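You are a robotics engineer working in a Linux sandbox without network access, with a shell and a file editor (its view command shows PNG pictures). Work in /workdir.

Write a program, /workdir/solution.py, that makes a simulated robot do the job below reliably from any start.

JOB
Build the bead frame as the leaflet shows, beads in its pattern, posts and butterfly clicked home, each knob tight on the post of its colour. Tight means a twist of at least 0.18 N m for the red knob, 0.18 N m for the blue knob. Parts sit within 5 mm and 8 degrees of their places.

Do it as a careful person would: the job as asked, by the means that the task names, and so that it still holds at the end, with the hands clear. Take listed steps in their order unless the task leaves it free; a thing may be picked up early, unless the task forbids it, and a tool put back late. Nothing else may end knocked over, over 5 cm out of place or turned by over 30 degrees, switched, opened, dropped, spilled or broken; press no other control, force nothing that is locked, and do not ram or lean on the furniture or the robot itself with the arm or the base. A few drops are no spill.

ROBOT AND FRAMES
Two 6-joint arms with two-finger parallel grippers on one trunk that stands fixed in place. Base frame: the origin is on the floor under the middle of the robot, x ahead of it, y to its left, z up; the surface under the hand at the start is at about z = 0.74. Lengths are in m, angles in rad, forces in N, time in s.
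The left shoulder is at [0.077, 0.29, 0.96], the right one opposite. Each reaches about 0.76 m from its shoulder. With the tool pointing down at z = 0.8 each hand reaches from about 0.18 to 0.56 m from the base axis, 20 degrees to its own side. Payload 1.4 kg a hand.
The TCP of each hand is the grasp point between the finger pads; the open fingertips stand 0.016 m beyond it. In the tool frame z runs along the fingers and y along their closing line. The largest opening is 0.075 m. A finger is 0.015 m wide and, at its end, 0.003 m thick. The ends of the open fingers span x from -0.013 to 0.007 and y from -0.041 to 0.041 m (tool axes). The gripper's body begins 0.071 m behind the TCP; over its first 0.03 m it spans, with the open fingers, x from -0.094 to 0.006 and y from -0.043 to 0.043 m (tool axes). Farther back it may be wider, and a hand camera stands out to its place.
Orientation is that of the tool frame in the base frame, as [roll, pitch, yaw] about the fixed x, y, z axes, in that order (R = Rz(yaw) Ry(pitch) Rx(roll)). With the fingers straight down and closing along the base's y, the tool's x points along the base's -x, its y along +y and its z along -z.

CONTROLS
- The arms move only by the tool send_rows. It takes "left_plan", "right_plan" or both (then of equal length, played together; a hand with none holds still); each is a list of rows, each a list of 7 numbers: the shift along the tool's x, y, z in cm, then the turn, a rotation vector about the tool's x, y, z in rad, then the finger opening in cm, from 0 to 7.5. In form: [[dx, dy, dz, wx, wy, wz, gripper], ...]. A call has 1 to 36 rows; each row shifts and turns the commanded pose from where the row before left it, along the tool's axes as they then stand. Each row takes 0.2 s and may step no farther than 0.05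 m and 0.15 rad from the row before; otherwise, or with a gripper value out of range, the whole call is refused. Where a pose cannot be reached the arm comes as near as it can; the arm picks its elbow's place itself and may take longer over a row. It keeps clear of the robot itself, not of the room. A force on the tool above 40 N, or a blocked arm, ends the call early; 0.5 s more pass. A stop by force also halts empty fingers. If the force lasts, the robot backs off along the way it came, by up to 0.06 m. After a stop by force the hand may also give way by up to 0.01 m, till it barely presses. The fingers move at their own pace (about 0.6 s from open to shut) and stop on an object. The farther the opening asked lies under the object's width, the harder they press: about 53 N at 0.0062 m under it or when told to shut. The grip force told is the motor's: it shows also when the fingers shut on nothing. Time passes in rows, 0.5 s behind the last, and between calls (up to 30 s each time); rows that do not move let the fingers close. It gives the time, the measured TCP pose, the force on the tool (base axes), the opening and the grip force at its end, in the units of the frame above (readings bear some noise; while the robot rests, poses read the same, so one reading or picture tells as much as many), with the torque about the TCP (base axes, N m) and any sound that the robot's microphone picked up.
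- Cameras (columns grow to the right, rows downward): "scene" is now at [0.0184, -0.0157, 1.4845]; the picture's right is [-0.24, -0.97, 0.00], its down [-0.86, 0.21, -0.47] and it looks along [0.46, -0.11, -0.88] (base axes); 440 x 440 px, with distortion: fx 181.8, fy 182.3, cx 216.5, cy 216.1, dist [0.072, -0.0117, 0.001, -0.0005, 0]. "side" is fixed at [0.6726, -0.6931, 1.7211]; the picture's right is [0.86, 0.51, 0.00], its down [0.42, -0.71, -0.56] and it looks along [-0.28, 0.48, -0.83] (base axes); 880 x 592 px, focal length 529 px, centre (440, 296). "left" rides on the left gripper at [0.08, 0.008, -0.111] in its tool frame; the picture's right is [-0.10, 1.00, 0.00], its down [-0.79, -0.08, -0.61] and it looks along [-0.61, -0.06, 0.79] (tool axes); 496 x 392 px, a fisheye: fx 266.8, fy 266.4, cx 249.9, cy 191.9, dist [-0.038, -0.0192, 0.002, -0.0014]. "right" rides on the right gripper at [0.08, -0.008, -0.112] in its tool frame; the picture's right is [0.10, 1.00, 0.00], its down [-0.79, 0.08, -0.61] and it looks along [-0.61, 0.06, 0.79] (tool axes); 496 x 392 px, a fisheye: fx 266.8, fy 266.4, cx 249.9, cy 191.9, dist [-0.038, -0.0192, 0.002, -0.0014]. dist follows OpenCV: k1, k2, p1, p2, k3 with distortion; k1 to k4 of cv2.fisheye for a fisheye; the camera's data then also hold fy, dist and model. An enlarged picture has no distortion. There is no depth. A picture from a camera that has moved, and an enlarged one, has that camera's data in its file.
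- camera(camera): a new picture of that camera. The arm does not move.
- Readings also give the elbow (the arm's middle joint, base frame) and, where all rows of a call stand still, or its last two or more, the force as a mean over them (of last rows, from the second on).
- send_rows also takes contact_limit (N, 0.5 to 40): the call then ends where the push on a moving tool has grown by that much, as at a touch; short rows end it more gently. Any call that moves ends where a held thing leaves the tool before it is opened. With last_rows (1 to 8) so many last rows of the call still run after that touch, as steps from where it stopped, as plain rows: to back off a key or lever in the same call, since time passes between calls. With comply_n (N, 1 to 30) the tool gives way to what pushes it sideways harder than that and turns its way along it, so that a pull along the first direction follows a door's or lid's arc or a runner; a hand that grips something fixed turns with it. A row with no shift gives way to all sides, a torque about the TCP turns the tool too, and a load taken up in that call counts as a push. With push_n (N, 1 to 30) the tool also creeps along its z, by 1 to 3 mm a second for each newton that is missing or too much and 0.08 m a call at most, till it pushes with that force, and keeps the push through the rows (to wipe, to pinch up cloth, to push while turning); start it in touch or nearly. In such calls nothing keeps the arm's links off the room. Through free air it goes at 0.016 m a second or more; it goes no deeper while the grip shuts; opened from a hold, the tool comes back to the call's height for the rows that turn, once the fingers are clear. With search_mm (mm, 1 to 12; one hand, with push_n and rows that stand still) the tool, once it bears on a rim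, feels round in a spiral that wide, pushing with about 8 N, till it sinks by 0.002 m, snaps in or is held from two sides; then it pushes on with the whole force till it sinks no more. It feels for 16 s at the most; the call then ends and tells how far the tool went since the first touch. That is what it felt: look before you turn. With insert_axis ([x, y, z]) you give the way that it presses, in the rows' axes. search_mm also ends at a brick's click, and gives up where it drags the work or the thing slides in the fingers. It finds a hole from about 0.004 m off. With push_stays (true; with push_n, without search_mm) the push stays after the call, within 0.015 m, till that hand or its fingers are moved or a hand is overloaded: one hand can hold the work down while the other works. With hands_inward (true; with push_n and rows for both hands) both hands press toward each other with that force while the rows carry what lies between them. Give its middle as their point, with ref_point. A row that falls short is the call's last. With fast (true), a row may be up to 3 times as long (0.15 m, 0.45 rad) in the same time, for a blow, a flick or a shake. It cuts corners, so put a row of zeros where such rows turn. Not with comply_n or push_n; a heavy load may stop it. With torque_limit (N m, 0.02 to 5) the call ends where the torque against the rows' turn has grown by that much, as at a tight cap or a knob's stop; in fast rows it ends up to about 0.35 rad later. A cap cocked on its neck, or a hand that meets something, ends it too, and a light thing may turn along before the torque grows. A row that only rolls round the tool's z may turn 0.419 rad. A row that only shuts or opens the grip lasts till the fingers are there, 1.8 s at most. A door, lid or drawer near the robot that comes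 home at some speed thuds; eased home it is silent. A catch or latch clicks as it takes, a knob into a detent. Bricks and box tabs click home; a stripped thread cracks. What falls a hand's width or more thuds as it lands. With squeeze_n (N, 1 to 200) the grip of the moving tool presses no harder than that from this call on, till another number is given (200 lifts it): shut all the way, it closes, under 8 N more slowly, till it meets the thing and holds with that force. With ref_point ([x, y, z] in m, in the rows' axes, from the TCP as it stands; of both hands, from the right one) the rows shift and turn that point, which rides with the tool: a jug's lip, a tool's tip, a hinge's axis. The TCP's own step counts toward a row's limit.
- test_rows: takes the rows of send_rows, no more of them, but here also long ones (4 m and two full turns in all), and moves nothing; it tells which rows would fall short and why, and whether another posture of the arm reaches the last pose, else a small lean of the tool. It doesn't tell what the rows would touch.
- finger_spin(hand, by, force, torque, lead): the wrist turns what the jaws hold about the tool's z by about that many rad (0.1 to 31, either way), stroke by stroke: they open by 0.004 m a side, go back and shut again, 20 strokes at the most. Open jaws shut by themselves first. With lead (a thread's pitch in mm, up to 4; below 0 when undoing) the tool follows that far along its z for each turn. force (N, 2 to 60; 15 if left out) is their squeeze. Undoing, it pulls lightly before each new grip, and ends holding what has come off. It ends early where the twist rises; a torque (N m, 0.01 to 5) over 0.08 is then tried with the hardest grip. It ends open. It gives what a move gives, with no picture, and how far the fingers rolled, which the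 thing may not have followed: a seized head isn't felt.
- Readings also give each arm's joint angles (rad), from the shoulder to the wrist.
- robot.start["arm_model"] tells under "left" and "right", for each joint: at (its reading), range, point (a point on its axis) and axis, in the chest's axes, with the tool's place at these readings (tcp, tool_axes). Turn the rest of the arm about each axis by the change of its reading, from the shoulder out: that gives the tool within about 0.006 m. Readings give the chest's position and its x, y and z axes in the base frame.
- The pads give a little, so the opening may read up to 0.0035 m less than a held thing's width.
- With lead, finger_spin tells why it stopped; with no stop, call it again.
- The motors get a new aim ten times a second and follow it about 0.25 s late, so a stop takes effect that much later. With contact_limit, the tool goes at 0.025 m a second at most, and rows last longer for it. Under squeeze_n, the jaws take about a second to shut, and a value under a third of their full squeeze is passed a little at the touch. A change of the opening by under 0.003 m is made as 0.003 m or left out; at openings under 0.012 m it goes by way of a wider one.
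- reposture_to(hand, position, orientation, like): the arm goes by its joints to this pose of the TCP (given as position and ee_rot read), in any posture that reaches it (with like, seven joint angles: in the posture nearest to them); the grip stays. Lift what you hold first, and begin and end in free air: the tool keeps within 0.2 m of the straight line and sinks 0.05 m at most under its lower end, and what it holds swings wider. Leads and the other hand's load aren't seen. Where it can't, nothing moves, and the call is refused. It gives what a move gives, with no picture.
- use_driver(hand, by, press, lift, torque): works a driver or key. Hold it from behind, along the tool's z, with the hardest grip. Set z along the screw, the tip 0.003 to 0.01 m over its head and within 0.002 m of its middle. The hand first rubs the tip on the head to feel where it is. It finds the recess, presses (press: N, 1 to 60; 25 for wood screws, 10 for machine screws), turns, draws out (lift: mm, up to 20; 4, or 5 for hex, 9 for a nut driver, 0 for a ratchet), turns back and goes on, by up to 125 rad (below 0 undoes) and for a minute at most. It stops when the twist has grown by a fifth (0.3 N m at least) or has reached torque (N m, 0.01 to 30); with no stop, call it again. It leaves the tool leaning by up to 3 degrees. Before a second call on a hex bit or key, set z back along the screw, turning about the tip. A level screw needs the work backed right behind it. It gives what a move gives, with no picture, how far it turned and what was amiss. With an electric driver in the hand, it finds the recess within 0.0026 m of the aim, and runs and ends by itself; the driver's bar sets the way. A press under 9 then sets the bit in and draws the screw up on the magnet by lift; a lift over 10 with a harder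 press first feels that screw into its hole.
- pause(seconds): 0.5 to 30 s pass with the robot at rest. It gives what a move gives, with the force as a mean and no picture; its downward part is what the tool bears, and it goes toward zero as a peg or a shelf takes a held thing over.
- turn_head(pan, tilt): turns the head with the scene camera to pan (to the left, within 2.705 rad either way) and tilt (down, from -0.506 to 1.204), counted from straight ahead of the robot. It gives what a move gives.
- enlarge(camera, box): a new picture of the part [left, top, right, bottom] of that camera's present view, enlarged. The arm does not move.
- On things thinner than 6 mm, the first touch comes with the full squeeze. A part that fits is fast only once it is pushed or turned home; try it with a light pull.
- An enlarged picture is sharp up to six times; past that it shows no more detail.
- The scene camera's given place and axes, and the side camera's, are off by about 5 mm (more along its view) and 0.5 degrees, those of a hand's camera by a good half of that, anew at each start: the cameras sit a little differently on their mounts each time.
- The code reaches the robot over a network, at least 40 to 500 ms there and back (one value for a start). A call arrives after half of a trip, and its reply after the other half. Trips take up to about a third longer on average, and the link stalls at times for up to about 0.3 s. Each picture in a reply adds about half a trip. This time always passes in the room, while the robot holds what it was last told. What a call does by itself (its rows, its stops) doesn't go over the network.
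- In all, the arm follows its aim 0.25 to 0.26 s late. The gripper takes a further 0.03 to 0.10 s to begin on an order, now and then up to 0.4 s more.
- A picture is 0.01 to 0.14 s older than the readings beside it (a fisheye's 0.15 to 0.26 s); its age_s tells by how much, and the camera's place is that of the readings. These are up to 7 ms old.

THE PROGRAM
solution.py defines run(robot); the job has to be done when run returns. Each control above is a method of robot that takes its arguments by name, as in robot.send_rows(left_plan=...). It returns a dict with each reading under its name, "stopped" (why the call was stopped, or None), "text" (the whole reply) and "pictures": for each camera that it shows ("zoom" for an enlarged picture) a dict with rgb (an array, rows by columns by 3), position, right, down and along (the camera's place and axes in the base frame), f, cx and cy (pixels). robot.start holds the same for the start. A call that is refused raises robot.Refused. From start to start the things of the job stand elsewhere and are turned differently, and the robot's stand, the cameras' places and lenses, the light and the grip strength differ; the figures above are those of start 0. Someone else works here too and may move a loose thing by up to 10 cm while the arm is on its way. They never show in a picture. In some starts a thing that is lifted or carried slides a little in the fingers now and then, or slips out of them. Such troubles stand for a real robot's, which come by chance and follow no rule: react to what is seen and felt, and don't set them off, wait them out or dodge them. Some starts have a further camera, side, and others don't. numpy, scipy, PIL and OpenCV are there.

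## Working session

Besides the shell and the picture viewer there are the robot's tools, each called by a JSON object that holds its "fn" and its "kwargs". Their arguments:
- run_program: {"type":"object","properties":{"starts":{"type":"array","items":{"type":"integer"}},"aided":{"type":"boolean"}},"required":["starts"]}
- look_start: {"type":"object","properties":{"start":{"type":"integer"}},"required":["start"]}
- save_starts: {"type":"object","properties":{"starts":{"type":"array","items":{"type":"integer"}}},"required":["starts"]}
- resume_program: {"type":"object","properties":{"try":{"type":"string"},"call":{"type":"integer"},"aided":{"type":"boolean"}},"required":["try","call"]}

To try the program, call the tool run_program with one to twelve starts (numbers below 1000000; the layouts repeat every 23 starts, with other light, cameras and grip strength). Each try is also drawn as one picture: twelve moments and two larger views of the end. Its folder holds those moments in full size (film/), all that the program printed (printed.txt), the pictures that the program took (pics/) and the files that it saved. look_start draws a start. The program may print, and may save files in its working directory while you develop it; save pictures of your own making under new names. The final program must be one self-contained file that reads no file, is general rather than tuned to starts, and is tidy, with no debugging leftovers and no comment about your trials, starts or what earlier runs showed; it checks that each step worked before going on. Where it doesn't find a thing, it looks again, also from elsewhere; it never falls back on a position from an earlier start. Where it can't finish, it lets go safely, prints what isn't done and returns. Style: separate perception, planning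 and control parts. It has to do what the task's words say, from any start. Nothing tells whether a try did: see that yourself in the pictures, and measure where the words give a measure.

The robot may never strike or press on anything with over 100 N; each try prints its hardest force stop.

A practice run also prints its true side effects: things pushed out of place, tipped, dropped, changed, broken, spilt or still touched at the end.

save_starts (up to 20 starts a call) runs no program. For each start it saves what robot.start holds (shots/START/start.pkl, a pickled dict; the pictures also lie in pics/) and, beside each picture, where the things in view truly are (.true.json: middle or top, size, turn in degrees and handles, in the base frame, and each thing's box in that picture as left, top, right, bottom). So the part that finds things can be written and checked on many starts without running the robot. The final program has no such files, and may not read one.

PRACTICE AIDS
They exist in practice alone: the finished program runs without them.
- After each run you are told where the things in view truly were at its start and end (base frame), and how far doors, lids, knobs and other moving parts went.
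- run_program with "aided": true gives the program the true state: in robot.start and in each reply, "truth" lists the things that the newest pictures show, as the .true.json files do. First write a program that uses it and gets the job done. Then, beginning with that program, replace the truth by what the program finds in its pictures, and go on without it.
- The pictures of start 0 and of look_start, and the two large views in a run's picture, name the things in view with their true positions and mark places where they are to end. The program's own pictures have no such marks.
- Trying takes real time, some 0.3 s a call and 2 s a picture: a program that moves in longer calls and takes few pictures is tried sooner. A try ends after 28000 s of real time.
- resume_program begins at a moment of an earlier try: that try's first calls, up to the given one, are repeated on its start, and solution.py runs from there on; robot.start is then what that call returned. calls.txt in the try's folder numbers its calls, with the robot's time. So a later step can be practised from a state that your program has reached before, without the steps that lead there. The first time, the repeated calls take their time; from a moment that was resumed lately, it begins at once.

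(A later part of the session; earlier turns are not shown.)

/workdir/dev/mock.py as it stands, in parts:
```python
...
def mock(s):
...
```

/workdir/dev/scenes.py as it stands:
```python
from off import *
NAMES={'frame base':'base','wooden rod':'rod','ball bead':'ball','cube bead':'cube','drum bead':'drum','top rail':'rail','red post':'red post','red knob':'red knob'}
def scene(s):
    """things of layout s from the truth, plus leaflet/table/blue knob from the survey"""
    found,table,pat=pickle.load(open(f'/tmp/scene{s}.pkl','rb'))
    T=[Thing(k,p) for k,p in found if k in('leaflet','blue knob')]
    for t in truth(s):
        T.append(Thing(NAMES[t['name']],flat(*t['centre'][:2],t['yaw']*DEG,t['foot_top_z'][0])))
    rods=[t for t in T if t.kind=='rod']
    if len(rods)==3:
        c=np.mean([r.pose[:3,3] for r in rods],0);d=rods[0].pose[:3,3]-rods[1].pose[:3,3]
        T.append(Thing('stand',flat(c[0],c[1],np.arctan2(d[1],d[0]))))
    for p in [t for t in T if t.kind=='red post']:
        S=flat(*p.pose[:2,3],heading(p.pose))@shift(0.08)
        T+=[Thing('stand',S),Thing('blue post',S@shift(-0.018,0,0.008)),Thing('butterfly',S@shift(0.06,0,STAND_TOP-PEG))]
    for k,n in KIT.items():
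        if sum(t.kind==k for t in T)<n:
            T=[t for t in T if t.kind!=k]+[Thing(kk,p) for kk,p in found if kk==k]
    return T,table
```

```bash
cd /workdir && cat src/b_parts.py && sed -n 1,140p src/g_control.py
```

```text
# ======================================================================================
# The parts. Each has its origin at the middle of its foot, z up, x along its length.
# ======================================================================================

ROD_PLACES = (-0.064, 0.0, 0.064)       # along the base, from its red end
POST_PLACES = {"red": -0.135, "blue": 0.135}
BASE_TOP, BEAD_HEIGHT, ROD_LENGTH, ROD_DEPTH = 0.044, 0.035, 0.162, 0.023
TENON, POST_TOP, STUD_TOP, RAIL_HEIGHT, KNOB_HEIGHT, PEG = 0.022, 0.149, 0.189, 0.028, 0.021, 0.014
STAND_TOP = 0.030
STAND_DEPTH = {"rod": 0.024, "red post": TENON, "blue post": TENON, "butterfly": PEG}
BEAD_COLOURS = {"ball": "red", "cube": "yellow", "drum": "green"}


class Shape:
    """What is known about one kind of part.

    holes: (centre, outward axis, radius) of the dark openings.
    pinches: (point, closing axis, width, cost) of the ways to hold it.
    order: how many equal places it has in a full turn about z; two_ended: alike upside down.
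    rests: the turns under which it lies still on the table.
    marks: flat dark openings whose outlines show in close-ups.
    """

    def __init__(self, solids, holes=(), pinches=(), order=1, two_ended=False, rests=((0, 0, 0),), marks=()):
        self.solids, self.holes, self.pinches, self.order = solids, holes, pinches, order
        self.details = solids + list(marks)
        self.corners = np.vstack([solid.corners for solid in solids])
        self.centre = (self.corners.min(0) + self.corners.max(0)) / 2
        self.radius = np.linalg.norm(self.corners - self.centre, axis=1).max()
        self.tall = self.centre[2] > 0.05
        self.skin = skin(solids, 0.008) if pinches else None
        flips = [np.eye(4)] + [shift(z=2 * self.centre[2]) @ turn(X * np.pi)] * two_ended
        self.twins = np.array([flip @ turn(Z * 2 * np.pi * i / order) for flip in flips for i in range(order)])
        self.rests = []
        for vector in rests:
            pose = turn(np.array(vector) * DEG) @ frame(-self.centre)
            self.rests.append(shift(z=-apply(pose, self.corners)[:, 2].min()) @ pose)


def across(count, height, width, cost=0.0):
    """Pinches through the z axis, evenly spread over a half turn."""
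    return [(Z * height, np.array([np.cos(a), np.sin(a), 0]), width, cost) for a in np.arange(count) * np.pi / count]


def along_bar(places, height, width):
    return [(np.array([x, 0, height]), Y, width, 12 * abs(x)) for x in places]


def bead_shape(solid, width, order):
    bore = [(Z * BEAD_HEIGHT, Z, 0.0065), (Z * 0, -Z, 0.0065)]
    pinches = across(min(order // 2, 12), BEAD_HEIGHT / 2, width) + across(min(order // 2, 12), 0.025, width, 1.0)
    pinches += [(np.array([0, 0, BEAD_HEIGHT / 2]), Z, BEAD_HEIGHT, 3.0)]
    return Shape([solid], bore, pinches, order, True, [(0, 0, 0), (0, 90, 0)])


def post_shape(colour):
    """Its glossy top mirrors the room, so it counts as having no colour."""
    solids = [block(Z * (TENON + POST_TOP - 0.010) / 2, (0.026, 0.026, POST_TOP - 0.010 - TENON), colour, 0.003),
              block(Z * (POST_TOP - 0.007), (0.026, 0.026, 0.014)),
              block(Z * TENON / 2, (0.018, 0.018, TENON)),
              turned([(0.004, POST_TOP), (0.004, STUD_TOP)], sides=12)]
    pinches = across(2, 0.136, 0.026) + across(2, 0.120, 0.026, 0.3) + across(2, 0.095, 0.026, 0.6)
    return Shape(solids, (), pinches, 4, rests=[(0, 0, 0), (0, 90, 0)])


def knob_shape(colour):
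    heights = (0.0076, KNOB_HEIGHT)
    angles = np.linspace(-13, 13, 5) * DEG
    lobe = (0.0166 + 0.0011 * np.cos(8 * angles)) * np.exp(1j * angles)
    lobes = [Solid([(p.real, p.imag, z) for p in np.r_[lobe, -lobe] * 1j ** (i / 2) for z in heights], colour)
             for i in range(4)]
    solids = [turned([(0.0158, z) for z in heights], colour)] + lobes + [turned([(0.011, 0), (0.011, 0.0076)], colour)]
    return Shape(solids, [(Z * 0, -Z, 0.004)], across(12, 0.015, 0.034), 8, rests=[(0, 0, 0), (180, 0, 0), (0, 90, 0)])


def butterfly_shape():
    def wing(middle, long, short, slope, side):
        angles = np.arange(20) * np.pi / 10
        rim = middle + (long * np.cos(angles) + 1j * short * np.sin(angles)) * np.exp(1j * slope * DEG)
        return Solid([(side * p.real, y, PEG + p.imag) for p in rim for y in (-0.0054, 0.0054)], "purple")

    ovals = [(0.0193 + 0.0373j, 0.0148, 0.0104, 43), (0.0136 + 0.0149j, 0.0131, 0.0112, -52)]
    solids = [wing(*oval, side) for oval in ovals for side in (-1, 1)]
    solids += [block(Z * (PEG + 0.0195), (0.010, 0.015, 0.039), None, 0.003), block(Z * PEG / 2, (0.014, 0.008, PEG))]
    pinches = [(Z * (PEG + 0.028), Y, 0.015, 0.0), (Z * (PEG + 0.040), X, 0.064, 1.0)]
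    return Shape(solids, (), pinches, 2, rests=[(0, 0, 0), (90, 0, 0)])


def make_shapes():
    ball = [(np.sqrt(0.0215 ** 2 - z * z), z + BEAD_HEIGHT / 2) for z in 0.0215 * np.sin(np.linspace(-0.951, 0.951, 13))]
    drum = [(0.018, 0), (0.021, 0.003), (0.021, 0.032), (0.018, BEAD_HEIGHT)]
    rod = [(0.004, 0), (0.005, 0.001), (0.005, ROD_LENGTH - 0.001), (0.004, ROD_LENGTH)]
    feet = [block((x, 0, 0.006), (0.048, 0.15, 0.012), colour, 0.0035) for colour, x in POST_PLACES.items()]
    rail_holes = [(np.array([x, 0, RAIL_HEIGHT]), Z, 0.004) for x in (-0.135, 0, 0.135)]
    rail_marks = [turned([(0.0045, RAIL_HEIGHT)], "dark", X * x, 20) for x in POST_PLACES.values()]
    rail_marks += [block(Z * RAIL_HEIGHT, (0.0145, 0.0085, 0), "dark")]
    shapes = {
        "base": Shape([block(Z * 0.028, (0.34, 0.05, 0.032), "wood", 0.002)] + feet,
                      pinches=along_bar((0, -0.03, 0.03, -0.06, 0.06), 0.033, 0.05)),
        "stand": Shape([block(Z * STAND_TOP / 2, (0.21, 0.06, STAND_TOP), "wood")],
                       pinches=along_bar((0, -0.03, 0.03), 0.021, 0.06), order=2),
        "rail": Shape([block(Z * RAIL_HEIGHT / 2, (0.316, 0.04, RAIL_HEIGHT), "wood")], rail_holes,
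                      along_bar((0, -0.03, 0.03, -0.06, 0.06), 0.019, 0.04), 2,
                      rests=[(0, 0, 0), (90, 0, 0), (180, 0, 0)], marks=rail_marks),
        "rod": Shape([turned(rod, "wood", sides=24)], (),
                     [pinch for z, cost in ((0.112, 0), (0.081, 0.3), (0.05, 0)) for pinch in across(12, z, 0.010, cost)],
                     24, True, [(0, 90, 0)]),
        "ball": bead_shape(turned(ball, "red"), 0.043, 24),
        "drum": bead_shape(turned(drum, "green"), 0.042, 24),
        "cube": bead_shape(block(Z * BEAD_HEIGHT / 2, (BEAD_HEIGHT,) * 3, "yellow", 0.003), BEAD_HEIGHT, 4),
        "butterfly": butterfly_shape(),
    }
    for colour in POST_PLACES:
        shapes[colour + " post"] = post_shape(colour)
        shapes[colour + " knob"] = knob_shape(colour)
    return shapes


SHAPES = make_shapes()
KIT = {"base": 1, "rail": 1, "stand": 2, "red post": 1, "blue post": 1, "butterfly": 1, "rod": 3,
       "cube": 3, "drum": 3, "ball": 3, "red knob": 1, "blue knob": 1}

SHEET = (0.420, 0.297)                   # the leaflet leans back on a prop; x points into it
SHEET_POSE = shift(z=0.005) @ turn(Y * 30 * DEG)
SHAPES["leaflet"] = Shape([Solid([(x, y * SHEET[0] / 2, z) for x, z in ((0, 0), (0, 0.005), (0.149, 0.263), (0.19, 0))
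                                  for y in (-1, 1)])])


class Thing:
    """A part on the table, in a hand, or built in (then seat is its pose on the base).

    It is not sure while only a look from afar has told on which side it lies.
    """

    def __init__(self, kind, pose):
        self.kind, self.shape, self.pose, self.seat = kind, SHAPES[kind], pose, None
        self.merit, self.sure, self.failed_grasps = 1.0, True, []

    @property
    def centre(self):
        return apply(self.pose, self.shape.centre)

    def bodies(self):
        return [(self.pose, solid) for solid in self.shape.solids]


def bodies_of(things):
    return [body for thing in things for body in thing.bodies()]
# ======================================================================================
# Control: the arms and the cameras.
# ======================================================================================

class Trouble(Exception):
    """A step went wrong in a way that a new look may mend."""


def read_pose(reply, hand):
    return frame(reply[hand + "_position"], Rotation.from_euler("xyz", reply[hand + "_ee_rot"]).as_matrix())


class Arm:
    """One arm. Its methods take true poses; the commands are given in terms of the readings."""

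    def __init__(self, robot, hand):
        self.robot, self.hand, self.load = robot, hand, None
        self.note(robot.start)
        self.model = ArmModel(hand, inverse(self.reading) @ given_pose(robot.start["pictures"][hand]))
        self.opening, self.snaps = WIDEST, 0
        self.start_afresh()

    def start_afresh(self):
        """Takes the command to be where the arm is, without trim for friction or bracing for a push."""
        self.command, self.trim, self.bracing = self.reading, np.zeros(6), np.eye(4)

    def note(self, reply):
        self.reading, self.width = read_pose(reply, self.hand), reply[self.hand + "_width"]
        if self.load:
            self.load.thing.pose = self.pose @ self.load.pose

    @property
    def joints(self):
        return self.model.true_joints(solve_joints(self.hand, self.reading))

    @property
    def pose(self):
        return self.model.tool(self.joints)

    @property
    def parked(self):
        return np.abs(self.joints - PARKED).max() < 0.15

    @property
    def downward(self):
        """The direction in the readings that truly leads straight down."""
        high, low = self.model.reading(self.model.solve(np.array([self.pose, raised(self.pose, -0.005)])))
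        return unit(low[:3, 3] - high[:3, 3])

    def at(self, thing):
        return np.linalg.norm(self.pose[:3, 3] - thing.centre) < 0.03

    def rows_through(self, commands):
        steps = [inverse(a) @ b for a, b in zip(commands, commands[1:])]
        return {self.hand + "_plan": [[float(v) for v in (*step[:3, 3] * 100, *rotation_vector(step[:3, :3]), self.opening * 100)]
                                      for step in steps]}

    def finish(self, reply, options):
        """Takes in a reply; where the robot went its own way, later rows start from where it is."""
        self.note(reply)
        self.snaps += "snap" in reply["text"]
        if "push_n" in options:
            self.command = frame(self.downward * (self.command[2, 3] - self.reading[2, 3])) @ self.command
            self.trim[2] = 0
        if reply["stopped"] or "search_mm" in options or gap(self.reading, self.command)[0] > 0.04:
            self.start_afresh()
        if self.load and self.opening == 0 and self.width < self.load.width - 0.008:
            raise Trouble(f"the {self.load.thing.kind} has slipped out of the {self.hand} hand")

    def send(self, commands, **options):
        for first in range(0, len(commands), 36):
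            part = [self.command, *commands[first:first + 36]]
            reply = self.robot.send_rows(**self.rows_through(part), **options)
            self.command = part[-1]
            self.finish(reply, options)
            if reply["stopped"]:
                break
        return reply

    def commands_along(self, route):
        """A command for each row of a move through postures, slowing down at each of them."""
        commands = []
        for a, b in zip(route, route[1:]):
            fine = np.linspace(0, 1, 40)
            tools = forward(self.hand, a + (b - a) * fine[:, None])[0]
            turns = np.linalg.norm(rotation_vector(np.swapaxes(tools[:-1, :3, :3], 1, 2) @ tools[1:, :3, :3]), axis=1)
            rows = np.maximum(np.linalg.norm(np.diff(tools[:, :3, 3], axis=0), axis=1) / 0.04, turns / 0.125)
            rows = np.r_[0, np.cumsum(np.maximum(rows, np.abs(b - a).max() / 39 / 0.2))] + 1e-9 * fine
            count = int(rows[-1] + 2.2)
            speeds = np.minimum(1, np.minimum(np.arange(count), np.arange(count)[::-1]) * 0.5 + 0.4)
            shares = np.interp(np.cumsum(speeds) / speeds.sum() * rows[-1], rows, fine)
            commands += list(self.model.reading(a + (b - a) * shares[:, None]))
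        return commands

    def follow(self, route):
        self.start_afresh()
        reply = self.send(self.commands_along(route))
        if reply["stopped"] or gap(self.pose, self.model.tool(route[-1]))[0] > 0.04:
            raise Trouble(f"the {self.hand} arm was held up on its way")

    def glide(self, *poses, step=0.014, swing=0.08, **options):
        """Moves in straight lines through the poses."""
        commands, last = [], self.command
        for pose in poses:
            joints = self.model.solve(pose)
            if self.model.slack(joints) < -0.12:
                raise Trouble(f"a pose is out of the {self.hand} arm's reach")
            command = nudged(self.model.reading(joints), self.trim)
            distance, angle = gap(command, last)
            commands += list(between(last, command, int(max(distance / step, angle / swing)) + 1))
            last = command
        return self.send(commands, **options)

    def creep(self, *poses):
        """Moves through poses one call at a time, making up for friction and load from what the readings show."""
        for pose in poses:
            self.glide(pose)
            limit = np.repeat((0.03, 0.08), 3)
            miss = difference(pose, self.pose)
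            self.trim = np.clip(self.trim + miss * np.where(np.abs(miss) > 0.1 * limit, 0.9, 0.6), -limit, limit)

    def relax(self):
        """Takes the load off whatever the hand bears on."""
        self.trim = np.zeros(6)
        self.glide(self.pose)

    def fingers(self, opening):
        self.opening = opening
        return self.send([self.command])

    def pushing(self, force):
        """The options for a push straight down with this force."""
        return {"push_n": force, "insert_axis": [float(v) for v in self.downward @ (self.command @ self.bracing)[:3, :3]]}

    def press(self, force, search=None, rows=5):
        """Pushes straight down, feeling round for a hole if search (mm) is given."""
        return self.send([self.command] * rows, **self.pushing(force), **({"search_mm": search} if search else {}))

    def brace(self, force):
        """Winds each soft joint up by as much as it gives under this downward push, so that the push stays straight."""
```

```bash
cd /workdir && cat dev/t53.py; cat dev/ck.py; cat dev/exp52.py; cat dev/hooks.py; cat /tmp/mock1.txt | tail -12
```

```text
from ck import *
import re
for d in sorted(glob.glob('/workdir/runs/04[013]_*')):
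    run=os.path.basename(d); cks=sorted(glob.glob(d+'/ck*.pkl'))
    try: W0=load(cks[0]); W=load(cks[-1])
    except Exception as e: print(run,'x',str(e)[:40]); continue
    out=[]
    for c in ('red','blue'):
        p0=next(t for t in W0.things if t.kind==c+' post'); p=next((t for t in W.things if t.kind==c+' post' and t.seat is not None),None)
        r=next(t for t in W0.things if t.kind=='red post'); b=next(t for t in W0.things if t.kind=='blue post')
        true0=np.arctan2(*(b.centre-r.centre)[1::-1])
        if p: out.append(f"{c} {round((heading(p.seat)+true0-heading(p0.pose))/DEG/90)%4*90}")
    print(run,*out)
from off import *
import sol,io
class Spy: pass
def ck(f):
    class U(pickle.Unpickler):
        def persistent_load(s,k): return None if k=='robot' else getattr(sol,k[6:]) if k.startswith('class ') else SHAPES[k]
    w=U(open(f,'rb')).load()
    for m in w.models.values():
        if not hasattr(m,'shift'): m.set_errors(m.errors)
    return w
from PIL import Image
def pic(w,f,hand):
    p=json.load(open(f+'.json'));rgb=np.array(Image.open(f+'.png').convert('RGB'))
    rd=given_pose(p);bl=[]
    if hand!='scene':
        a=w.arms[hand];a.reading=rd@inverse(a.model.given_mount);rd=solve_joints(hand,a.reading);bl=[(a.pose,s) for s in gripper_solids(a.width)]
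        if a.load: a.load.thing.pose=a.pose@a.load.pose
    return View(rgb*w.cameras.gains[hand],p['f'],(p['cx']-.5,p['cy']-.5),w.cameras.calibration.camera_pose(hand,rd),bl)
def mm(d): return '(' + ' '.join(f'{v*1000:.1f}' for v in d[:3]) + ' | ' + ' '.join(f'{v/DEG:.1f}' for v in d[3:]) + ')'
def picfile(run,call):
    """the picture of this call number"""
    calls=[int(l.split()[0]) for l in open(f'/workdir/runs/{run}/calls.txt') if 'enlarge' in l]
    fs=sorted(glob.glob(f'/workdir/runs/{run}/pics/*_zoom.png'),key=lambda f:int(os.path.basename(f).split('_')[0]))
    return fs[calls[-len(fs):].index(call)][:-4]
def rawpic(run,call,name='scene'):
    """view of a call without calibration"""
    wb=white_balance(name,{'rgb':np.array(Image.open(f'/workdir/runs/{run}/pics/000_{name}.png').convert('RGB'))})
    f=picfile(run,call);p=json.load(open(f+'.json'))
    return View(np.array(Image.open(f+'.png').convert('RGB'))*wb,p['f'],(p['cx']-.5,p['cy']-.5),given_pose(p))
def patch(s):
    arm = s.arms['right']; arm.note(s.robot.start); arm.start_afresh(); arm.opening = 0.037; s.arms['left'].reading = s.arms['left'].command = s.arms['left'].model.reading(PARKED.copy())
    step = s.steps[s.done]; post = s.loose('red post')[0]; post.seat = step.seat; s.set_base(s.base.pose); step.part = post
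    def truth(tag):
        T = s.robot.camera(camera='scene')['truth']; log('TRUTH', tag, [(t['name'], t['centre'], t['yaw'], t['tilt']) for t in T if t['name'] in ('red post', 'frame base')])
    try:
        truth('start'); s.recover(); s.check_frame('scene')
        plan = Planner(s.models, post, s.others(post)).transfer(Goal([post.pose], 0.04)); arm = s.grip(plan); tool = arm.pose; truth('gripped')
        for h in (0.005, 0.010):
            r = arm.glide(raised(tool, h), step=0.002); log('pull', h, mm(difference(arm.pose, tool)), r['right_ft_force']); truth('pulled')
        for k in range(2):
            arm.press(5, rows=10); arm.press(5); log('down', mm(difference(arm.pose, tool))); truth('down')
            if s.click_home(arm): log('CLICKED'); break
            truth('pushed'); arm.relax(); arm.glide(raised(arm.pose, 0.018), step=0.003); truth('out')
        truth('end'); arm.relax(); s.let_go(arm)
    except Trouble as t: log('trouble', t)
    s.done = len(s.steps)
# ---------------- dev hooks (not part of the final program) ----------------
import pickle, time, traceback, base64, zlib
from PIL import Image
np.set_printoptions(precision=4, suppress=True, linewidth=200)
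LOGF = open('log.txt', 'w'); CALLS = [0, 0.0]; VIEWS = []
def log(*a):
    if a == ('',): return
    LOGF.write(f'[{CALLS[0]} {CALLS[1]:.0f}s] ' + ' '.join(str(x) for x in a) + '\n'); LOGF.flush()
def mm(d): return '(' + ' '.join(f'{v*1000:.1f}' for v in d[:3]) + ' | ' + ' '.join(f'{v/DEG:.1f}' for v in d[3:]) + ')'
class Spy:
    def __init__(s, r): s.__dict__['r'] = r
    def __getattr__(s, n):
        f = getattr(s.r, n)
        if n in ('start', 'Refused'): return f
        def g(**k):
            r = f(**k); CALLS[0] += 1; CALLS[1] = r.get('t', CALLS[1])
            if 'truth' in r: watch(r['truth'])
            extra = [l for l in r['text'].split('\n') if l and not l.startswith(('left', 'right', 't:', 'chest', 'head', 'stops so far'))]
            opts = {a: b for a, b in k.items() if not a.endswith('_plan') and a != 'insert_axis'}
            if n not in ('enlarge', 'camera', 'turn_head') and (extra or r['stopped']):
                h = k.get('hand') or ('left' if 'left_plan' in k else 'right')
                log('  call', n, h, opts, 'F', r.get(h + '_ft_force'), 'w', r.get(h + '_width'), ' / '.join(extra)[:420])
            return r
        return g
_fit = fit_outline; QUIET = [False]
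def overlay(view, solids, poses):
    im = np.ascontiguousarray(np.clip(view.rgb, 0, 255).astype(np.uint8))
    for pose, col in poses:
        for s in solids:
            if view.local(apply(pose, s.corners))[:, 2].min() > 0.01:
                cv2.polylines(im, [np.round(np.clip(view.silhouette(pose, s), -3000, 3000) * 8).astype(np.int32)], True, col, 1, cv2.LINE_AA, 3)
    return im
def kind_of(solids):
    return next((k for k, s in SHAPES.items() if solids[0] is s.solids[0]), '?')
def keep(view, tag, **k):
    VIEWS.append(dict(tag=tag, rgb=np.clip(view.raw, 0, 255).astype(np.uint8), focal=view.focal, middle=view.middle, pose=view.pose, **k))
    pickle.dump(VIEWS, open('views.pkl', 'wb'))
_vinit = View.__init__
def vinit(s, rgb, *a, **k): _vinit(s, rgb, *a, **k); s.raw = rgb
View.__init__ = vinit
def traced(cls, *names):
    for n in names:
        def wrap(f, n=n):
            def g(s, *a, **k):
                log(n, *[getattr(x, 'kind', getattr(x, 'hand', '')) for x in a]); return f(s, *a, **k)
            return g
        setattr(cls, n, wrap(getattr(cls, n)))
def checkpoint(w, tag=''):
    class P(pickle.Pickler):
        def persistent_id(s, o):
            if isinstance(o, Spy): return 'robot'
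            if isinstance(o, Shape): return next(k for k, v in SHAPES.items() if v is o)
            if isinstance(o, type) and o.__name__ in globals(): return 'class ' + o.__name__
    import io
    for l in w.cameras.lenses.values(): l['rgb'] = np.zeros(l['rgb'].shape[:2] + (0,), np.uint8)
    f = io.BytesIO(); P(f, 2).dump(w); open(f'ck{CALLS[0]:04d}.pkl', 'wb').write(f.getvalue()); log('CHECKPOINT', tag)
def restore(robot, blob, call):
    import io
    class U(pickle.Unpickler):
        def persistent_load(s, k): return robot if k == 'robot' else globals()[k[6:]] if k.startswith('class ') else SHAPES[k]
    CALLS[0] = call
    return U(io.BytesIO(zlib.decompress(base64.b64decode(blob)))).load()
def snap(w, name, points, pad, tag):
    v = w.cameras.look(name, points, pad); Image.fromarray(np.clip(v.raw, 0, 255).astype(np.uint8)).save(f's{CALLS[0]:04d}_{tag}.jpg', quality=90); return v
_locate = locate
def locate(views, solids, pose, doubt, others=(), turns=(0,)):
    f = _locate(views, solids, pose, doubt, others, turns); k = kind_of(solids)
    log('  fit', k, len(views), mm(difference(f.pose, pose)), f'sup {f.support:.2f} mer {f.merit:.2f} n {f.seen:.0f}')
    pics(f'f{CALLS[0]:04d}_{k.replace(" ", "")}.jpg', [overlay(v, solids, [(pose, (255, 0, 255)), (f.pose, (0, 255, 255))]) for v in views])
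    return f
def pics(name, ims):
    h = max(i.shape[0] for i in ims); Image.fromarray(np.hstack([np.pad(i, ((0, h - i.shape[0]), (0, 0), (0, 0))) for i in ims])).save(name, quality=85)
RESUME = None
TRACEF = open('trace.txt', 'w'); _finish = Arm.finish
def finish(s, reply, options):
    r = read_pose(reply, s.hand)
    TRACEF.write(f"[{CALLS[0]}] {s.hand} at {r[:3,3].round(4)} read-cmd {mm(difference(r, s.command))} trim {mm(s.trim)} F {reply[s.hand+'_ft_force']} M {reply[s.hand+'_moment']} w {reply[s.hand+'_width']} {'PUSH' if 'push_n' in options else ''} {'STOP' if reply['stopped'] else ''}\n"); TRACEF.flush()
    return _finish(s, reply, options)
Arm.finish = finish
_refine = Workshop.refine
def refine(s, name, solids, pose, others, doubt, start, otherwise=None, also=()):
    views = s.cameras.close_ups(name, [(start, solid) for solid in solids], others); views = views and [*views, *also]
    f = views and fit_outline(views, solids, pose, doubt, others, 8.0, start); k = kind_of(solids)
    if f:
        log('  refine', k, len(views), mm(difference(f.pose, start)), f'sup {f.support:.2f} mer {f.merit:.2f} n {f.seen:.0f} z {f.pose[2,3]:.4f}')
        pics(f'r{CALLS[0]:04d}_{k.replace(" ", "")}.jpg', [overlay(v, solids, [(f.pose, (0, 255, 255))]) for v in views])
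    return f.pose if f and f.support > 0.55 else otherwise
Workshop.refine = refine
def side_snap(w, points, tag, pad=0.0):
    if not hasattr(side_snap, 'p'): side_snap.p = w.robot.camera(camera='side')['pictures']['side']
    p = side_snap.p; v = View(p['rgb'], p['f'], (p['cx'], p['cy']), given_pose(p)); px = v.pixels(points)
    c = (px.min(0)+px.max(0))/2; h = max(np.ptp(px, axis=0).max()/2, 40)
    z = w.robot.enlarge(camera='side', box=[int(x) for x in (*c-h, *c+h)])['pictures']['zoom']
    Image.fromarray(z['rgb']).save(f's{CALLS[0]:04d}_{tag}.jpg', quality=92)
TRUTH = {}
def watch(things):
    for name in {t['name'] for t in things}:
        for t in (t for t in things if t['name'] == name):
            c = np.array(t['centre']); known = TRUTH.setdefault(name, [])
            if not any(np.linalg.norm(c - k) < 0.004 for k in known):
                known.append(c)
                if CALLS[0] > 30: log('    truth', name, t['centre'], 'yaw', t.get('yaw'), 'tilt', t.get('tilt'))
_measure = Workshop.measure; LOOKS = []; _look = Cameras.look
def look(s, *a, **k):
    v = _look(s, *a, **k); v.call = CALLS[0]; LOOKS[:] = [v]; return v
Cameras.look = look
DUMP = open('fits.pkl', 'wb')
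def plain(bodies): return [(p, (s.corners.astype(np.float32), s.colour)) for p, s in bodies]
_locate2 = locate
def locate(views, solids, pose, doubt, others=(), turns=(0,)):
    f = _locate2(views, solids, pose, doubt, others, turns)
    if hasattr(views[0], 'call'):
        corners = apply(pose, np.vstack([s.bounds for s in solids]))
        near = [b for b in others if any(v.near([b], corners, 60) for v in views)]
        pickle.dump(dict(kind=kind_of(solids), views=[(v.call, v.focal, v.middle, v.pose, plain(v.blinds)) for v in views], solids=None if kind_of(solids) != 'base' or len(solids) == 3 else plain([(0, s) for s in solids]),
                         pose=pose, doubt=doubt, others=plain(near), turns=turns, fit=f.pose, merit=f.merit, support=f.support), DUMP); DUMP.flush()
    return f
_print = print
def print(*a): log('PRINT', *a); (_print(*a) if not str(a[0]).startswith('Trouble') else None)
_cal = Workshop.calibrate
def calibrate(s, count):
    _cal(s, count); log('  calibrated', len(s.cameras.calibration.sightings), *[(h, (m.errors[:6] / DEG).round(1).tolist(), (m.shift * 1000).round().tolist()) for h, m in s.models.items()])
    if count == 3: checkpoint(s, 'ready')
Workshop.calibrate = calibrate
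_build = Job.build
def build(s, step):
    log('BUILD', s.done, step.kind); _build(s, step); s.done += 1; checkpoint(s, 'built %d' % s.done); s.done -= 1
Job.build = build
traced(Workshop, 'take', 'draw_nearer', 'put_down', 'recover', 'look_again', 'calibrate')
traced(Job, 'hover', 'set_up_base', 'empty_hand', 'press_home', 'reclaim')
traced(Workshop, 'make_sure', 'search')
_la = Workshop.look_again
def look_again(s):
    old = list(s.things); _la(s)
    log('  gone', [(t.kind, t.centre.round(3).tolist()) for t in old if t not in s.things], 'new', [(t.kind, t.centre.round(3).tolist(), round(lean(t.pose) / DEG), round(t.merit, 2)) for t in s.things if t not in old],
        'missing', [k for k, n in KIT.items() if sum(t.kind == k for t in s.things) < n], 'base', s.base.pose[:2, 3], round(heading(s.base.pose) / DEG, 1))
    top = LAST_TOP[0]; im = np.ascontiguousarray(np.clip(top.rgb, 0, 255).astype(np.uint8))
    for b in bodies_of(s.things): cv2.polylines(im, [np.round(np.clip(top.silhouette(*b), -3000, 3000) * 8).astype(np.int32)], True, (0, 255, 255), 1, cv2.LINE_AA, 3)
    Image.fromarray(im).save(f't{CALLS[0]:04d}_top.jpg', quality=88)
Workshop.look_again = look_again
LAST_TOP = [None]; _top_view = top_view
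def top_view(*a, **k): LAST_TOP[0] = _top_view(*a, **k); return LAST_TOP[0]
_take = Workshop.take
def take(s, plan):
    t = plan.thing.pose @ plan.grasp
    log('  plan', plan.hand, plan.thing.kind, plan.thing.centre.round(3), 'slant', round(np.arccos(-t[2, 2]) / DEG), 'cost', round(plan.cost, 1), 'to', plan.end[:3, 3].round(3)); return _take(s, plan)
Workshop.take = take
_run = run
def run(robot):
    t0 = time.time()
    try:
        if RESUME:
            job = restore(Spy(robot), *RESUME)
            job.__dict__.setdefault('site', job.base.pose)
            if 'patch' in globals(): patch(job)
            try:
                for step in job.steps[job.done:]:
                    job.persist(job.build, step); job.done += 1
            except Trouble as trouble: print('Giving up', trouble)
            job.wind_up()
        else: _run(Spy(robot))
    except Exception:
        log(traceback.format_exc()); _print(traceback.format_exc()[-400:])
    log('real', round(time.time() - t0), 'cpu', round(time.process_time()))
0 OK [3, 3] site(0.28,0.01,-90) moves 5 [] 62s
1 OK [9, 8] site(0.34,0.02,90) moves 5 ['DRAG drum r0.699', '(blind base sight)'] 57s
2 OK [-4, 10] site(0.38,-0.31,-90) moves 3 [] 55s
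3 OK [-15, -23] site(0.34,0.29,90) moves 10 ['(blind blue post find_again)'] 41s
4 OK [0, 21] site(0.33,-0.01,90) moves 5 ['(blind rod find_again)'] 34s
5 OK [10, 0] site(0.33,0.01,-90) moves 5 [] 38s
6 OK [3, 3] site(0.33,-0.05,-90) moves 4 [] 34s
7 FAILED at red knob [3, 8] site(0.35,-0.34,-105) moves 5 ['(blind rod check_load)', 'DRAG red knob r0.192 x6', '!no red knob is within reach. x6'] 71s
8 OK [4, -2] site(0.33,-0.34,90) moves 3 [] 42s
9 OK [-10, 8] site(0.34,0.01,-90) moves 6 ['DRAG cube r0.731'] 68s
10 OK [3, 26] site(0.29,-0.33,-90) moves 5 ['(blind red post find_again)'] 88s
```

```bash
cd /workdir/dev && sed -i 's/W0=load(cks\[0\]); W=load(cks\[-1\])/W0=ck(cks[0]); W=ck(cks[-1])/' t53.py && PYTHONPATH=.:$PYTHONPATH OMP_NUM_THREADS=1 python t53.py; ps aux | grep -c "mock.py"; cat /tmp/mock1.txt | tail -3
```

```text
040_start116
040_start119 red 180 blue 270
040_start120 red 180 blue 90
040_start124 red 90
040_start126 red 180 blue 0
040_start127 red 270 blue 180
040_start130 red 270 blue 270
040_start132 red 0 blue 0
041_start139 red 180 blue 270
041_start147 red 90 blue 0
041_start150 red 180 blue 270
041_start153 red 180
043_start138 red 90 blue 0
043_start140 red 0 blue 0
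043_start141 red 270 blue 0
043_start144
043_start145 red 0 blue 0
043_start146
043_start148 red 90 blue 0
043_start151 red 90 blue 90
2
8 OK [4, -2] site(0.33,-0.34,90) moves 3 [] 42s
9 OK [-10, 8] site(0.34,0.01,-90) moves 6 ['DRAG cube r0.731'] 68s
10 OK [3, 26] site(0.29,-0.33,-90) moves 5 ['(blind red post find_again)'] 88s
```

```bash
cd /workdir && grep -n "TRUTH\|click\|pull\|down" runs/046_start146/log.txt | cut -c1-230 | head -50; grep -n "BUILD 12" -A60 runs/043_start146/log.txt | grep -v "fit\|refine" | cut -c1-260 | head -40
```

```text
17:[663 0s] TRUTH start [('frame base', [0.341, -0.342, 0.762], 90.0, 0), ('red post', [0.341, -0.207, 0.857], 90.0, 0)]
41:[687 927s] TRUTH gripped [('frame base', [0.341, -0.342, 0.762], 90.0, 0), ('red post', [0.341, -0.207, 0.858], 90.0, 0)]
42:[688 929s] pull 0.005 (0.4 -0.7 3.1 | -0.1 0.1 -0.2) [-2.5, 0.1, -2.1]
43:[689 929s] TRUTH pulled [('frame base', [0.341, -0.342, 0.762], 90.0, 0), ('red post', [0.342, -0.207, 0.86], 90.0, 1)]
45:[690 931s] pull 0.01 (0.5 -0.4 9.8 | -0.1 0.1 -0.1) [4.9, 2.6, -0.6]
46:[691 931s] TRUTH pulled [('frame base', [0.341, -0.342, 0.762], 90.0, 0), ('red post', [0.342, -0.206, 0.867], 90.0, 1)]
47:[693 936s] down (-0.2 -0.6 -0.2 | 0.0 -0.0 -0.1)
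48:[694 936s] TRUTH down [('frame base', [0.341, -0.342, 0.762], 90.0, 0), ('red post', [0.341, -0.207, 0.858], 90.0, 0)]
49:[696 939s]   click 9 (-0.6 1.5 -0.3 | 0.0 -0.0 0.2)
50:[698 943s]   click 13 (-0.3 0.5 -0.8 | 0.2 -0.1 -0.1)
51:[700 946s]   click 17 (-0.4 1.3 -1.3 | -0.1 0.3 0.0)
52:[702 949s]   click 21 (-0.8 1.5 -1.7 | 0.0 0.2 0.1)
53:[704 952s]   click 25 (-1.1 0.3 -2.2 | 0.2 -0.0 0.0)
54:[706 955s]   click 30 (-2.7 -0.3 -4.7 | 0.0 0.5 0.0)
55:[709 959s] TRUTH pushed [('frame base', [0.341, -0.342, 0.762], 90.0, 0), ('red post', [0.341, -0.207, 0.858], 90.0, 0)]
57:[712 962s] TRUTH out [('frame base', [0.341, -0.342, 0.762], 90.0, 0), ('red post', [0.342, -0.208, 0.872], 90.0, 1)]
58:[714 968s] down (0.9 -2.9 -0.1 | 0.8 0.1 -0.5)
59:[715 968s] TRUTH down [('frame base', [0.341, -0.342, 0.762], 90.0, 0), ('red post', [0.342, -0.208, 0.858], 90.0, 1)]
60:[717 971s]   click 9 (-0.3 0.7 -0.5 | 0.2 0.2 0.1)
61:[719 974s]   click 13 (-0.5 1.0 -0.9 | 0.2 0.2 0.1)
62:[721 978s]   click 17 (-1.0 0.9 -1.3 | 0.1 0.1 0.1)
63:[723 981s]   click 21 (-1.5 1.1 -1.7 | 0.1 -0.1 0.1)
64:[725 984s]   click 25 (-1.6 0.8 -2.1 | 0.2 0.2 0.0)
65:[727 987s]   click 30 (-3.5 0.4 -6.4 | -0.0 1.0 0.2)
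66:[730 991s] TRUTH pushed [('frame base', [0.341, -0.342, 0.762], 90.0, 0), ('red post', [0.342, -0.208, 0.858], 90.0, 1)]
67:[733 994s] TRUTH out [('frame base', [0.341, -0.342, 0.762], 90.0, 0), ('red post', [0.342, -0.209, 0.873], 90.0, 1)]
68:[734 994s] TRUTH end [('frame base', [0.341, -0.342, 0.762], 90.0, 0), ('red post', [0.342, -0.209, 0.873], 90.0, 1)]
342:[605 810s] BUILD 12 red post
343-[605 810s] empty_hand
344-[605 810s]   plan right red post [ 0.448 -0.649  0.842] slant 30 cost 0.5 to [ 0.339 -0.206  0.761]
345-[605 810s] take right
351-[621 830s] hover right red post
356-[628 837s]   head view (-0.9 -1.7 1.3 | 0.0 -0.0 -0.1) 0.75 200.8
360-[635 844s]   miss (-1.0 -1.0 37.4 | -0.4 -0.0 0.4)
362-[639 847s]   miss (-1.2 -0.9 32.7 | -0.3 -0.0 -0.2)
364-[643 849s]   miss (0.1 -0.3 30.7 | -0.3 -0.1 -0.2)
365-[644 855s]   bear (0.3 -1.1 1.3 | 0.0 0.0 0.0)
366-[645 856s]   bear (-0.0 -1.3 0.5 | 0.0 0.0 0.0)
367-[647 859s]   click 9 (0.0 -0.4 -0.8 | -0.1 0.1 -0.1)
368-[649 863s]   click 13 (-0.1 -0.8 -1.2 | -0.3 0.1 -0.1)
369-[651 866s]   click 17 (-0.2 -0.8 -1.5 | -0.5 0.1 -0.1)
370-[653 869s]   click 21 (-1.5 -1.1 -2.1 | -0.5 -0.3 -0.1)
371-[655 872s]   click 25 (-2.6 -0.9 -4.9 | -0.9 0.3 -0.1)
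372-[657 875s]   click 30 (-3.7 -1.2 -6.7 | -1.1 0.6 -0.1)
373-[662 883s] press_home red post
376-[666 889s] PRINT Trouble: the red post is not where it was seen.
377-[666 889s] recover
378-[667 891s] look_again
395-[676 895s]   gone [] new [('rail', [0.241, -0.725, 0.754], 0, np.float64(0.54))] missing [] base [ 0.3408 -0.3402] -89.9
396:[676 895s] BUILD 12 red post
397-[676 895s] reclaim red post
398-[684 895s] press_home red post
401-[698 953s]   click 9 (-0.8 1.1 -1.0 | 0.1 -0.0 0.1)
402-[700 956s]   click 13 (-1.1 0.9 -1.4 | 0.1 -0.1 -0.0)
403-[702 959s]   click 17 (-0.9 0.6 -1.7 | 0.1 0.1 -0.1)
404-[704 962s]   click 21 (-1.0 1.0 -2.2 | 0.0 0.3 -0.1)
405-[706 966s]   click 25 (-1.2 0.1 -2.6 | 0.0 0.2 -0.2)
406-[708 969s]   click 30 (-3.4 -0.4 -6.6 | -0.1 0.8 -0.2)
407-[712 975s] PRINT Trouble: the red post has not clicked home.
408-[712 975s] recover
409-[713 976s] look_again
426-[722 984s]   gone [] new [] missing [] base [ 0.341  -0.3403] -90.0
427:[722 984s] BUILD 12 red post
428-[722 984s] reclaim red post
429-[730 984s] search 
430-[757 1092s] press_home red post
432-[761 1102s] PRINT Trouble: the red post is not where it was seen.
```

```bash
cd /workdir && sed -n 140,204p src/g_control.py; grep -n "FINGER\b\|FINGERTIP\|^FINGER\|^PALM\|BUMPER" src/c_robot.py | head; sed -n '/^FINGER/,/^def trunk/p' src/c_robot.py | head -50; cat build.sh
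```

```text
        """Winds each soft joint up by as much as it gives under this downward push, so that the push stays straight."""
        joints = solve_joints(self.hand, self.reading)
        wound = forward(self.hand, joints - force * joint_effects(self.hand, joints)[:, 2] / STIFFNESS)[0]
        before, self.bracing = self.bracing, inverse(self.reading) @ wound
        rows = self.rows_through([before, *between(before, self.bracing, 3 + int(gap(before, self.bracing)[0] / 0.015))])
        self.finish(self.robot.send_rows(**rows), {})


class Cameras:
    def __init__(self, robot, arms):
        self.robot, self.arms = robot, arms
        self.lenses = {name: robot.start["pictures"][name] for name in GREY_PATCH}
        self.gains = {name: white_balance(name, picture) for name, picture in self.lenses.items()}
        self.calibration = Calibration({hand: arm.model for hand, arm in arms.items()})
        self.head = given_pose(self.lenses["scene"])

    def turn_head(self, pan, tilt):
        self.robot.turn_head(pan=pan, tilt=tilt)
        self.head = given_pose(self.robot.camera(camera="scene")["pictures"]["scene"])

    def pose(self, name):
        reading = self.head if name == "scene" else solve_joints(name, self.arms[name].reading)
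        return self.calibration.camera_pose(name, reading)

    def blinds(self, name):
        """The robot's own bodies that may hide things from this camera."""
        if name in self.arms:
            return [(self.arms[name].pose, solid) for solid in gripper_solids(self.arms[name].width)]
        return [body for arm in self.arms.values() if not arm.parked for body in arm_bodies(arm.model, arm.joints, arm.width)]

    def close_ups(self, name, bodies, others, most=4):
        """Sharp views that together show most of the visible outline of the bodies."""
        lens, arm, blinds = self.lenses[name], self.arms.get(name), self.blinds(name)
        points = outline(blank_view(self.pose(name), blinds), bodies, others + blinds)[0]
        pixels = lens_pixels(lens, apply(inverse(self.pose(name)), points))
        left = ((pixels > 5) & (pixels < np.array(lens["rgb"].shape[1::-1]) - 5)).all(1)
        tiles, views = np.abs(pixels[:, None] - pixels).max(2) < (75 if arm else 40), []
        while len(views) < most and left.sum() > 8 and (tiles & left).sum(1).max() > 8:
            tile = tiles[np.argmax((tiles & left).sum(1))] & left
            views.append(self.look(name, points[tile], 0.006))
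            left &= ~tile
        return views

    def look(self, name, points, pad=0.0):
        """An enlarged view of the points, with pad metres to spare around them."""
        lens, local = self.lenses[name], apply(inverse(self.pose(name)), points)
        size = np.array(lens["rgb"].shape[1::-1])
        pixels = np.clip(lens_pixels(lens, local), 0, size)
        half = np.ptp(pixels, axis=0).max() / 2 + pad * lens["f"] / np.linalg.norm(local, axis=1).mean()
        half = int(np.clip(half, size.max() / 12 + 1, size.min() / 2))
        middle = np.clip((pixels.min(0) + pixels.max(0)) / 2, half, size - half).astype(int)
        for _ in range(3):
            picture = self.robot.enlarge(camera=name, box=[int(v) for v in (*middle - half, *middle + half)])["pictures"]["zoom"]
            reading = given_pose(picture)
            if name == "scene":
                break
            arm = self.arms[name]
            before, arm.reading = arm.reading, reading @ inverse(arm.model.given_mount)
            reading = solve_joints(name, arm.reading)
            if gap(before, arm.reading)[0] < 0.0005:
                break
        view = View(picture["rgb"] * self.gains[name], picture["f"], (picture["cx"] - 0.5, picture["cy"] - 0.5),
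                    self.calibration.camera_pose(name, reading), self.blinds(name))
        view.reading = reading
        return view
16:WIDEST, FINGERTIP = 0.075, 0.016
18:BUMPER = block((0.058, 0, 0.838), (0.316, 0.984, 0.04))          # the robot keeps its hands out of this, by their readings
158:FINGER = [(0.006, 0.016, 0.003), (-0.008, 0.016, 0.003), (0.006, -0.008, 0.006), (-0.028, -0.008, 0.006),
161:PALM = [block((-0.044, 0, -0.076), (0.100, 0.090, 0.028)),
169:        for part in (FINGER[:4], FINGER[2:]):
FINGER = [(0.006, 0.016, 0.003), (-0.008, 0.016, 0.003), (0.006, -0.008, 0.006), (-0.028, -0.008, 0.006),
          (0.006, -0.035, 0.017), (-0.050, -0.035, 0.017), (0.006, -0.052, 0.029), (-0.075, -0.052, 0.029),
          (0.006, -0.066, 0.029), (-0.094, -0.066, 0.029), (-0.094, -0.060, 0.029)]      # x, z, thickness
PALM = [block((-0.044, 0, -0.076), (0.100, 0.090, 0.028)),
        turned([(0.031, -0.17), (0.031, -0.09)], centre=(-0.044, 0, 0), sides=12)]


def gripper_solids(opening):
    """The fingers, the palm and the motor in the tool frame."""
    fingers = []
    for side in (-1, 1):
        for part in (FINGER[:4], FINGER[2:]):
            fingers.append(Solid([(x, side * (opening / 2 + y), z) for x, z, thickness in part for y in (0, thickness)]))
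    return fingers + PALM


def camera_solids(hand):
    """The hand's camera and its bracket in the tool frame."""
    y = -0.008 * SIDES[hand]
    return [block((0.03, y / 2, -0.115), (0.09, 0.014, 0.010)), block((0.086, y, -0.116), (0.028, 0.024, 0.028))]


def arm_bodies(model, joints, opening):
    """The links and the gripper of an arm in this posture."""
    points = apply(model.root, np.array(forward(model.hand, joints)[1]))
    bodies = [(model.tool(joints), solid) for solid in gripper_solids(opening) + camera_solids(model.hand)]
        axis, length = unit(b - a), np.linalg.norm(b - a)
        side = unit(np.cross(axis, (1, 2, 3)))
        bodies.append((frame(a, np.c_[side, np.cross(axis, side), axis]), turned([(0.05, -0.04), (0.05, length + 0.04)], sides=8)))
    return bodies


def trunk_bodies(hand):
#!/bin/bash
# ./build.sh [dev files] [runs/X/ckNNNN.pkl]: joins src/*.py into solution.py (and dev/sol.py for offline tests)
cd /workdir
python3 - "$@" <<'PY'
import sys,glob,base64,zlib
s='\n\n'.join(open(f).read().rstrip('\n')+'\n' for f in sorted(glob.glob('src/*.py')))
open('dev/sol.py','w').write(s)
if not sys.argv[1:]: s=''.join(l for l in s.splitlines(True) if not l.lstrip().startswith('log('))
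if sys.argv[1:]!=['-n']:
    for f in sys.argv[1:]:
        if f.endswith('.pkl'): s+=f"\nRESUME=({base64.b64encode(zlib.compress(open(f,'rb').read()))!r},{int(f[-8:-4])})\n"
        else: s+='\n\n'+open(f).read()
    open('solution.py','w').write(s)
    compile(s,'solution.py','exec')
PY
```

```bash
cd /workdir && for r in runs/04[013]_*; do echo -n "$(basename $r): "; awk '/BUILD .* (red|blue) post|BUILD .* butterfly/{if(s)printf "%s ; ", s; s=$5 $6; on=1; next} /BUILD/{on=0} on&&/  click/{s=s " " $4 ":" $7} END{print s}' $r/log.txt | cut -c1-330; done
```

```text
040_start116: 
040_start119: redpost 9:-0.4 13:-0.8 17:-2.5 ; bluepost 9:-3.8 13:-4.8 17:-7.0 ; butterfly 9:-0.9 13:-1.6 17:-3.4
040_start120: redpost 9:-0.2 13:-1.5 17:-3.1 ; bluepost 9:1.1 13:0.5 17:-0.6 ; butterfly 9:-1.4 13:-1.9 17:-2.9 21:-4.8
040_start124: redpost 9:-1.6 13:-2.3 17:-4.5 ; bluepost
040_start126: redpost 9:-0.0 13:-0.9 17:-2.5 ; bluepost 9:-0.5 13:-0.9 17:-2.1 ; butterfly 9:-1.5 13:-2.2 17:-3.9
040_start127: redpost 9:0.5 13:-1.1 ; bluepost 9:-2.3 13:-3.1 17:-4.9
040_start130: redpost 9:0.0 13:-0.5 17:-1.6 ; bluepost 9:-1.4 13:-2.2 17:-4.2
040_start132: redpost ; redpost ; redpost 9:-4.2 13:-5.0 17:-7.3 ; bluepost 9:-0.4 13:-1.0 17:-2.2 ; butterfly 9:-1.5 13:-1.9 17:-2.4 21:-4.4
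041_start139: redpost 9:-1.1 13:-2.9 ; bluepost 9:-1.4 13:-2.5 17:-4.8 ; butterfly 9:-1.1 13:-2.1 17:-3.7
041_start147: redpost 9:-1.6 13:-3.2 ; bluepost 9:-0.7 13:-1.0 17:-2.3 ; butterfly 9:-0.7 13:-1.5 17:-2.3 21:-5.3
041_start150: redpost 9:-0.7 13:-2.0 ; bluepost 9:-1.7 13:-1.9 17:-3.6 ; butterfly 9:-0.8 13:-1.3 17:-3.4
041_start153: redpost ; redpost 9:-0.6 13:-2.3 ; bluepost ; bluepost ; bluepost ; bluepost ; bluepost ; bluepost
043_start138: redpost 9:-0.9 13:-2.0 ; bluepost ; bluepost 9:-0.5 13:-1.0 17:-2.1 ; butterfly ; butterfly ; butterfly ; butterfly ; butterfly ; butterfly
043_start140: redpost 9:-0.8 13:-1.5 17:-3.1 ; bluepost 9:-0.3 13:-1.3 17:-2.9 ; butterfly 9:-0.7 13:-1.4 17:-1.6 21:-2.8
043_start141: redpost 9:-1.0 13:-1.6 17:-3.7 ; bluepost 9:-0.1 13:-0.3 17:-1.7 ; butterfly 9:-0.7 13:-1.0 17:-1.4 21:-2.8
043_start144: redpost ; redpost ; redpost ; redpost ; redpost ; redpost
043_start145: redpost ; redpost ; redpost 9:-1.0 13:-1.6 17:-3.5 ; bluepost 9:-0.6 13:-0.6 17:-2.0
043_start146: redpost 9:-0.8 13:-1.2 17:-1.5 21:-2.1 25:-4.9 30:-6.7 ; redpost 9:-1.0 13:-1.4 17:-1.7 21:-2.2 25:-2.6 30:-6.6 ; redpost ; redpost 9:-1.0 13:-1.2 17:-2.0 21:-4.1 25:-7.6 30:-8.2 ; redpost 9:-0.8 13:-1.2 17:-1.7 21:-2.2 25:-5.3 30:-7.0 ; redpost 9:-2.4 13:-4.4 17:-5.9 21:-9.5 25:-15.0 30:-17.9
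043_start148: redpost 9:-0.6 13:-0.9 17:-2.3 ; bluepost 9:-0.4 13:-1.3 17:-2.6
043_start151: redpost 9:-1.2 13:-2.4 17:-5.2 ; bluepost 9:-0.8 13:-1.5 17:-2.3 ; butterfly 9:-0.9 13:-1.9 17:-4.7
```

```bash
cd /workdir && ls runs/043_start146/ | grep -v "^f0\|^r0\|^ck" | head -30; ls runs/043_start146/film | head -20; grep -n "base \[" runs/043_start146/log.txt | cut -c1-200 | head -5; grep -h "frame base" runs/046_start146/log.txt | head -3 | cut -c1-200
```

```text
calls.txt
film
film.png
fits.pkl
log.txt
pics
printed.txt
solution.py
t0072_top.jpg
t0676_top.jpg
t0722_top.jpg
t0771_top.jpg
t0817_top.jpg
t0864_top.jpg
trace.txt
00_0s.png
01_39s.png
02_94s.png
03_164s.png
04_232s.png
05_329s.png
06_411s.png
07_563s.png
08_770s.png
09_975s.png
10_1145s.png
11_1341s.png
17:[72 144s]   gone [] new [] missing ['rail'] base [ 0.2992 -0.3582] -86.9
20:[72 144s]   plan right base [ 0.299 -0.358  0.762] slant 10 cost 0.1 to [ 0.34 -0.34  0.74]
395:[676 895s]   gone [] new [('rail', [0.241, -0.725, 0.754], 0, np.float64(0.54))] missing [] base [ 0.3408 -0.3402] -89.9
426:[722 984s]   gone [] new [] missing [] base [ 0.341  -0.3403] -90.0
451:[771 1108s]   gone [('rail', [0.241, -0.725, 0.754])] new [] missing ['rail'] base [ 0.3409 -0.3403] -90.0
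[663 0s]     truth frame base [0.341, -0.342, 0.762] yaw 90.0 tilt 0
[663 0s] TRUTH start [('frame base', [0.341, -0.342, 0.762], 90.0, 0), ('red post', [0.341, -0.207, 0.857], 90.0, 0)]
[687 927s] TRUTH gripped [('frame base', [0.341, -0.342, 0.762], 90.0, 0), ('red post', [0.341, -0.207, 0.858], 90.0, 0)]
```

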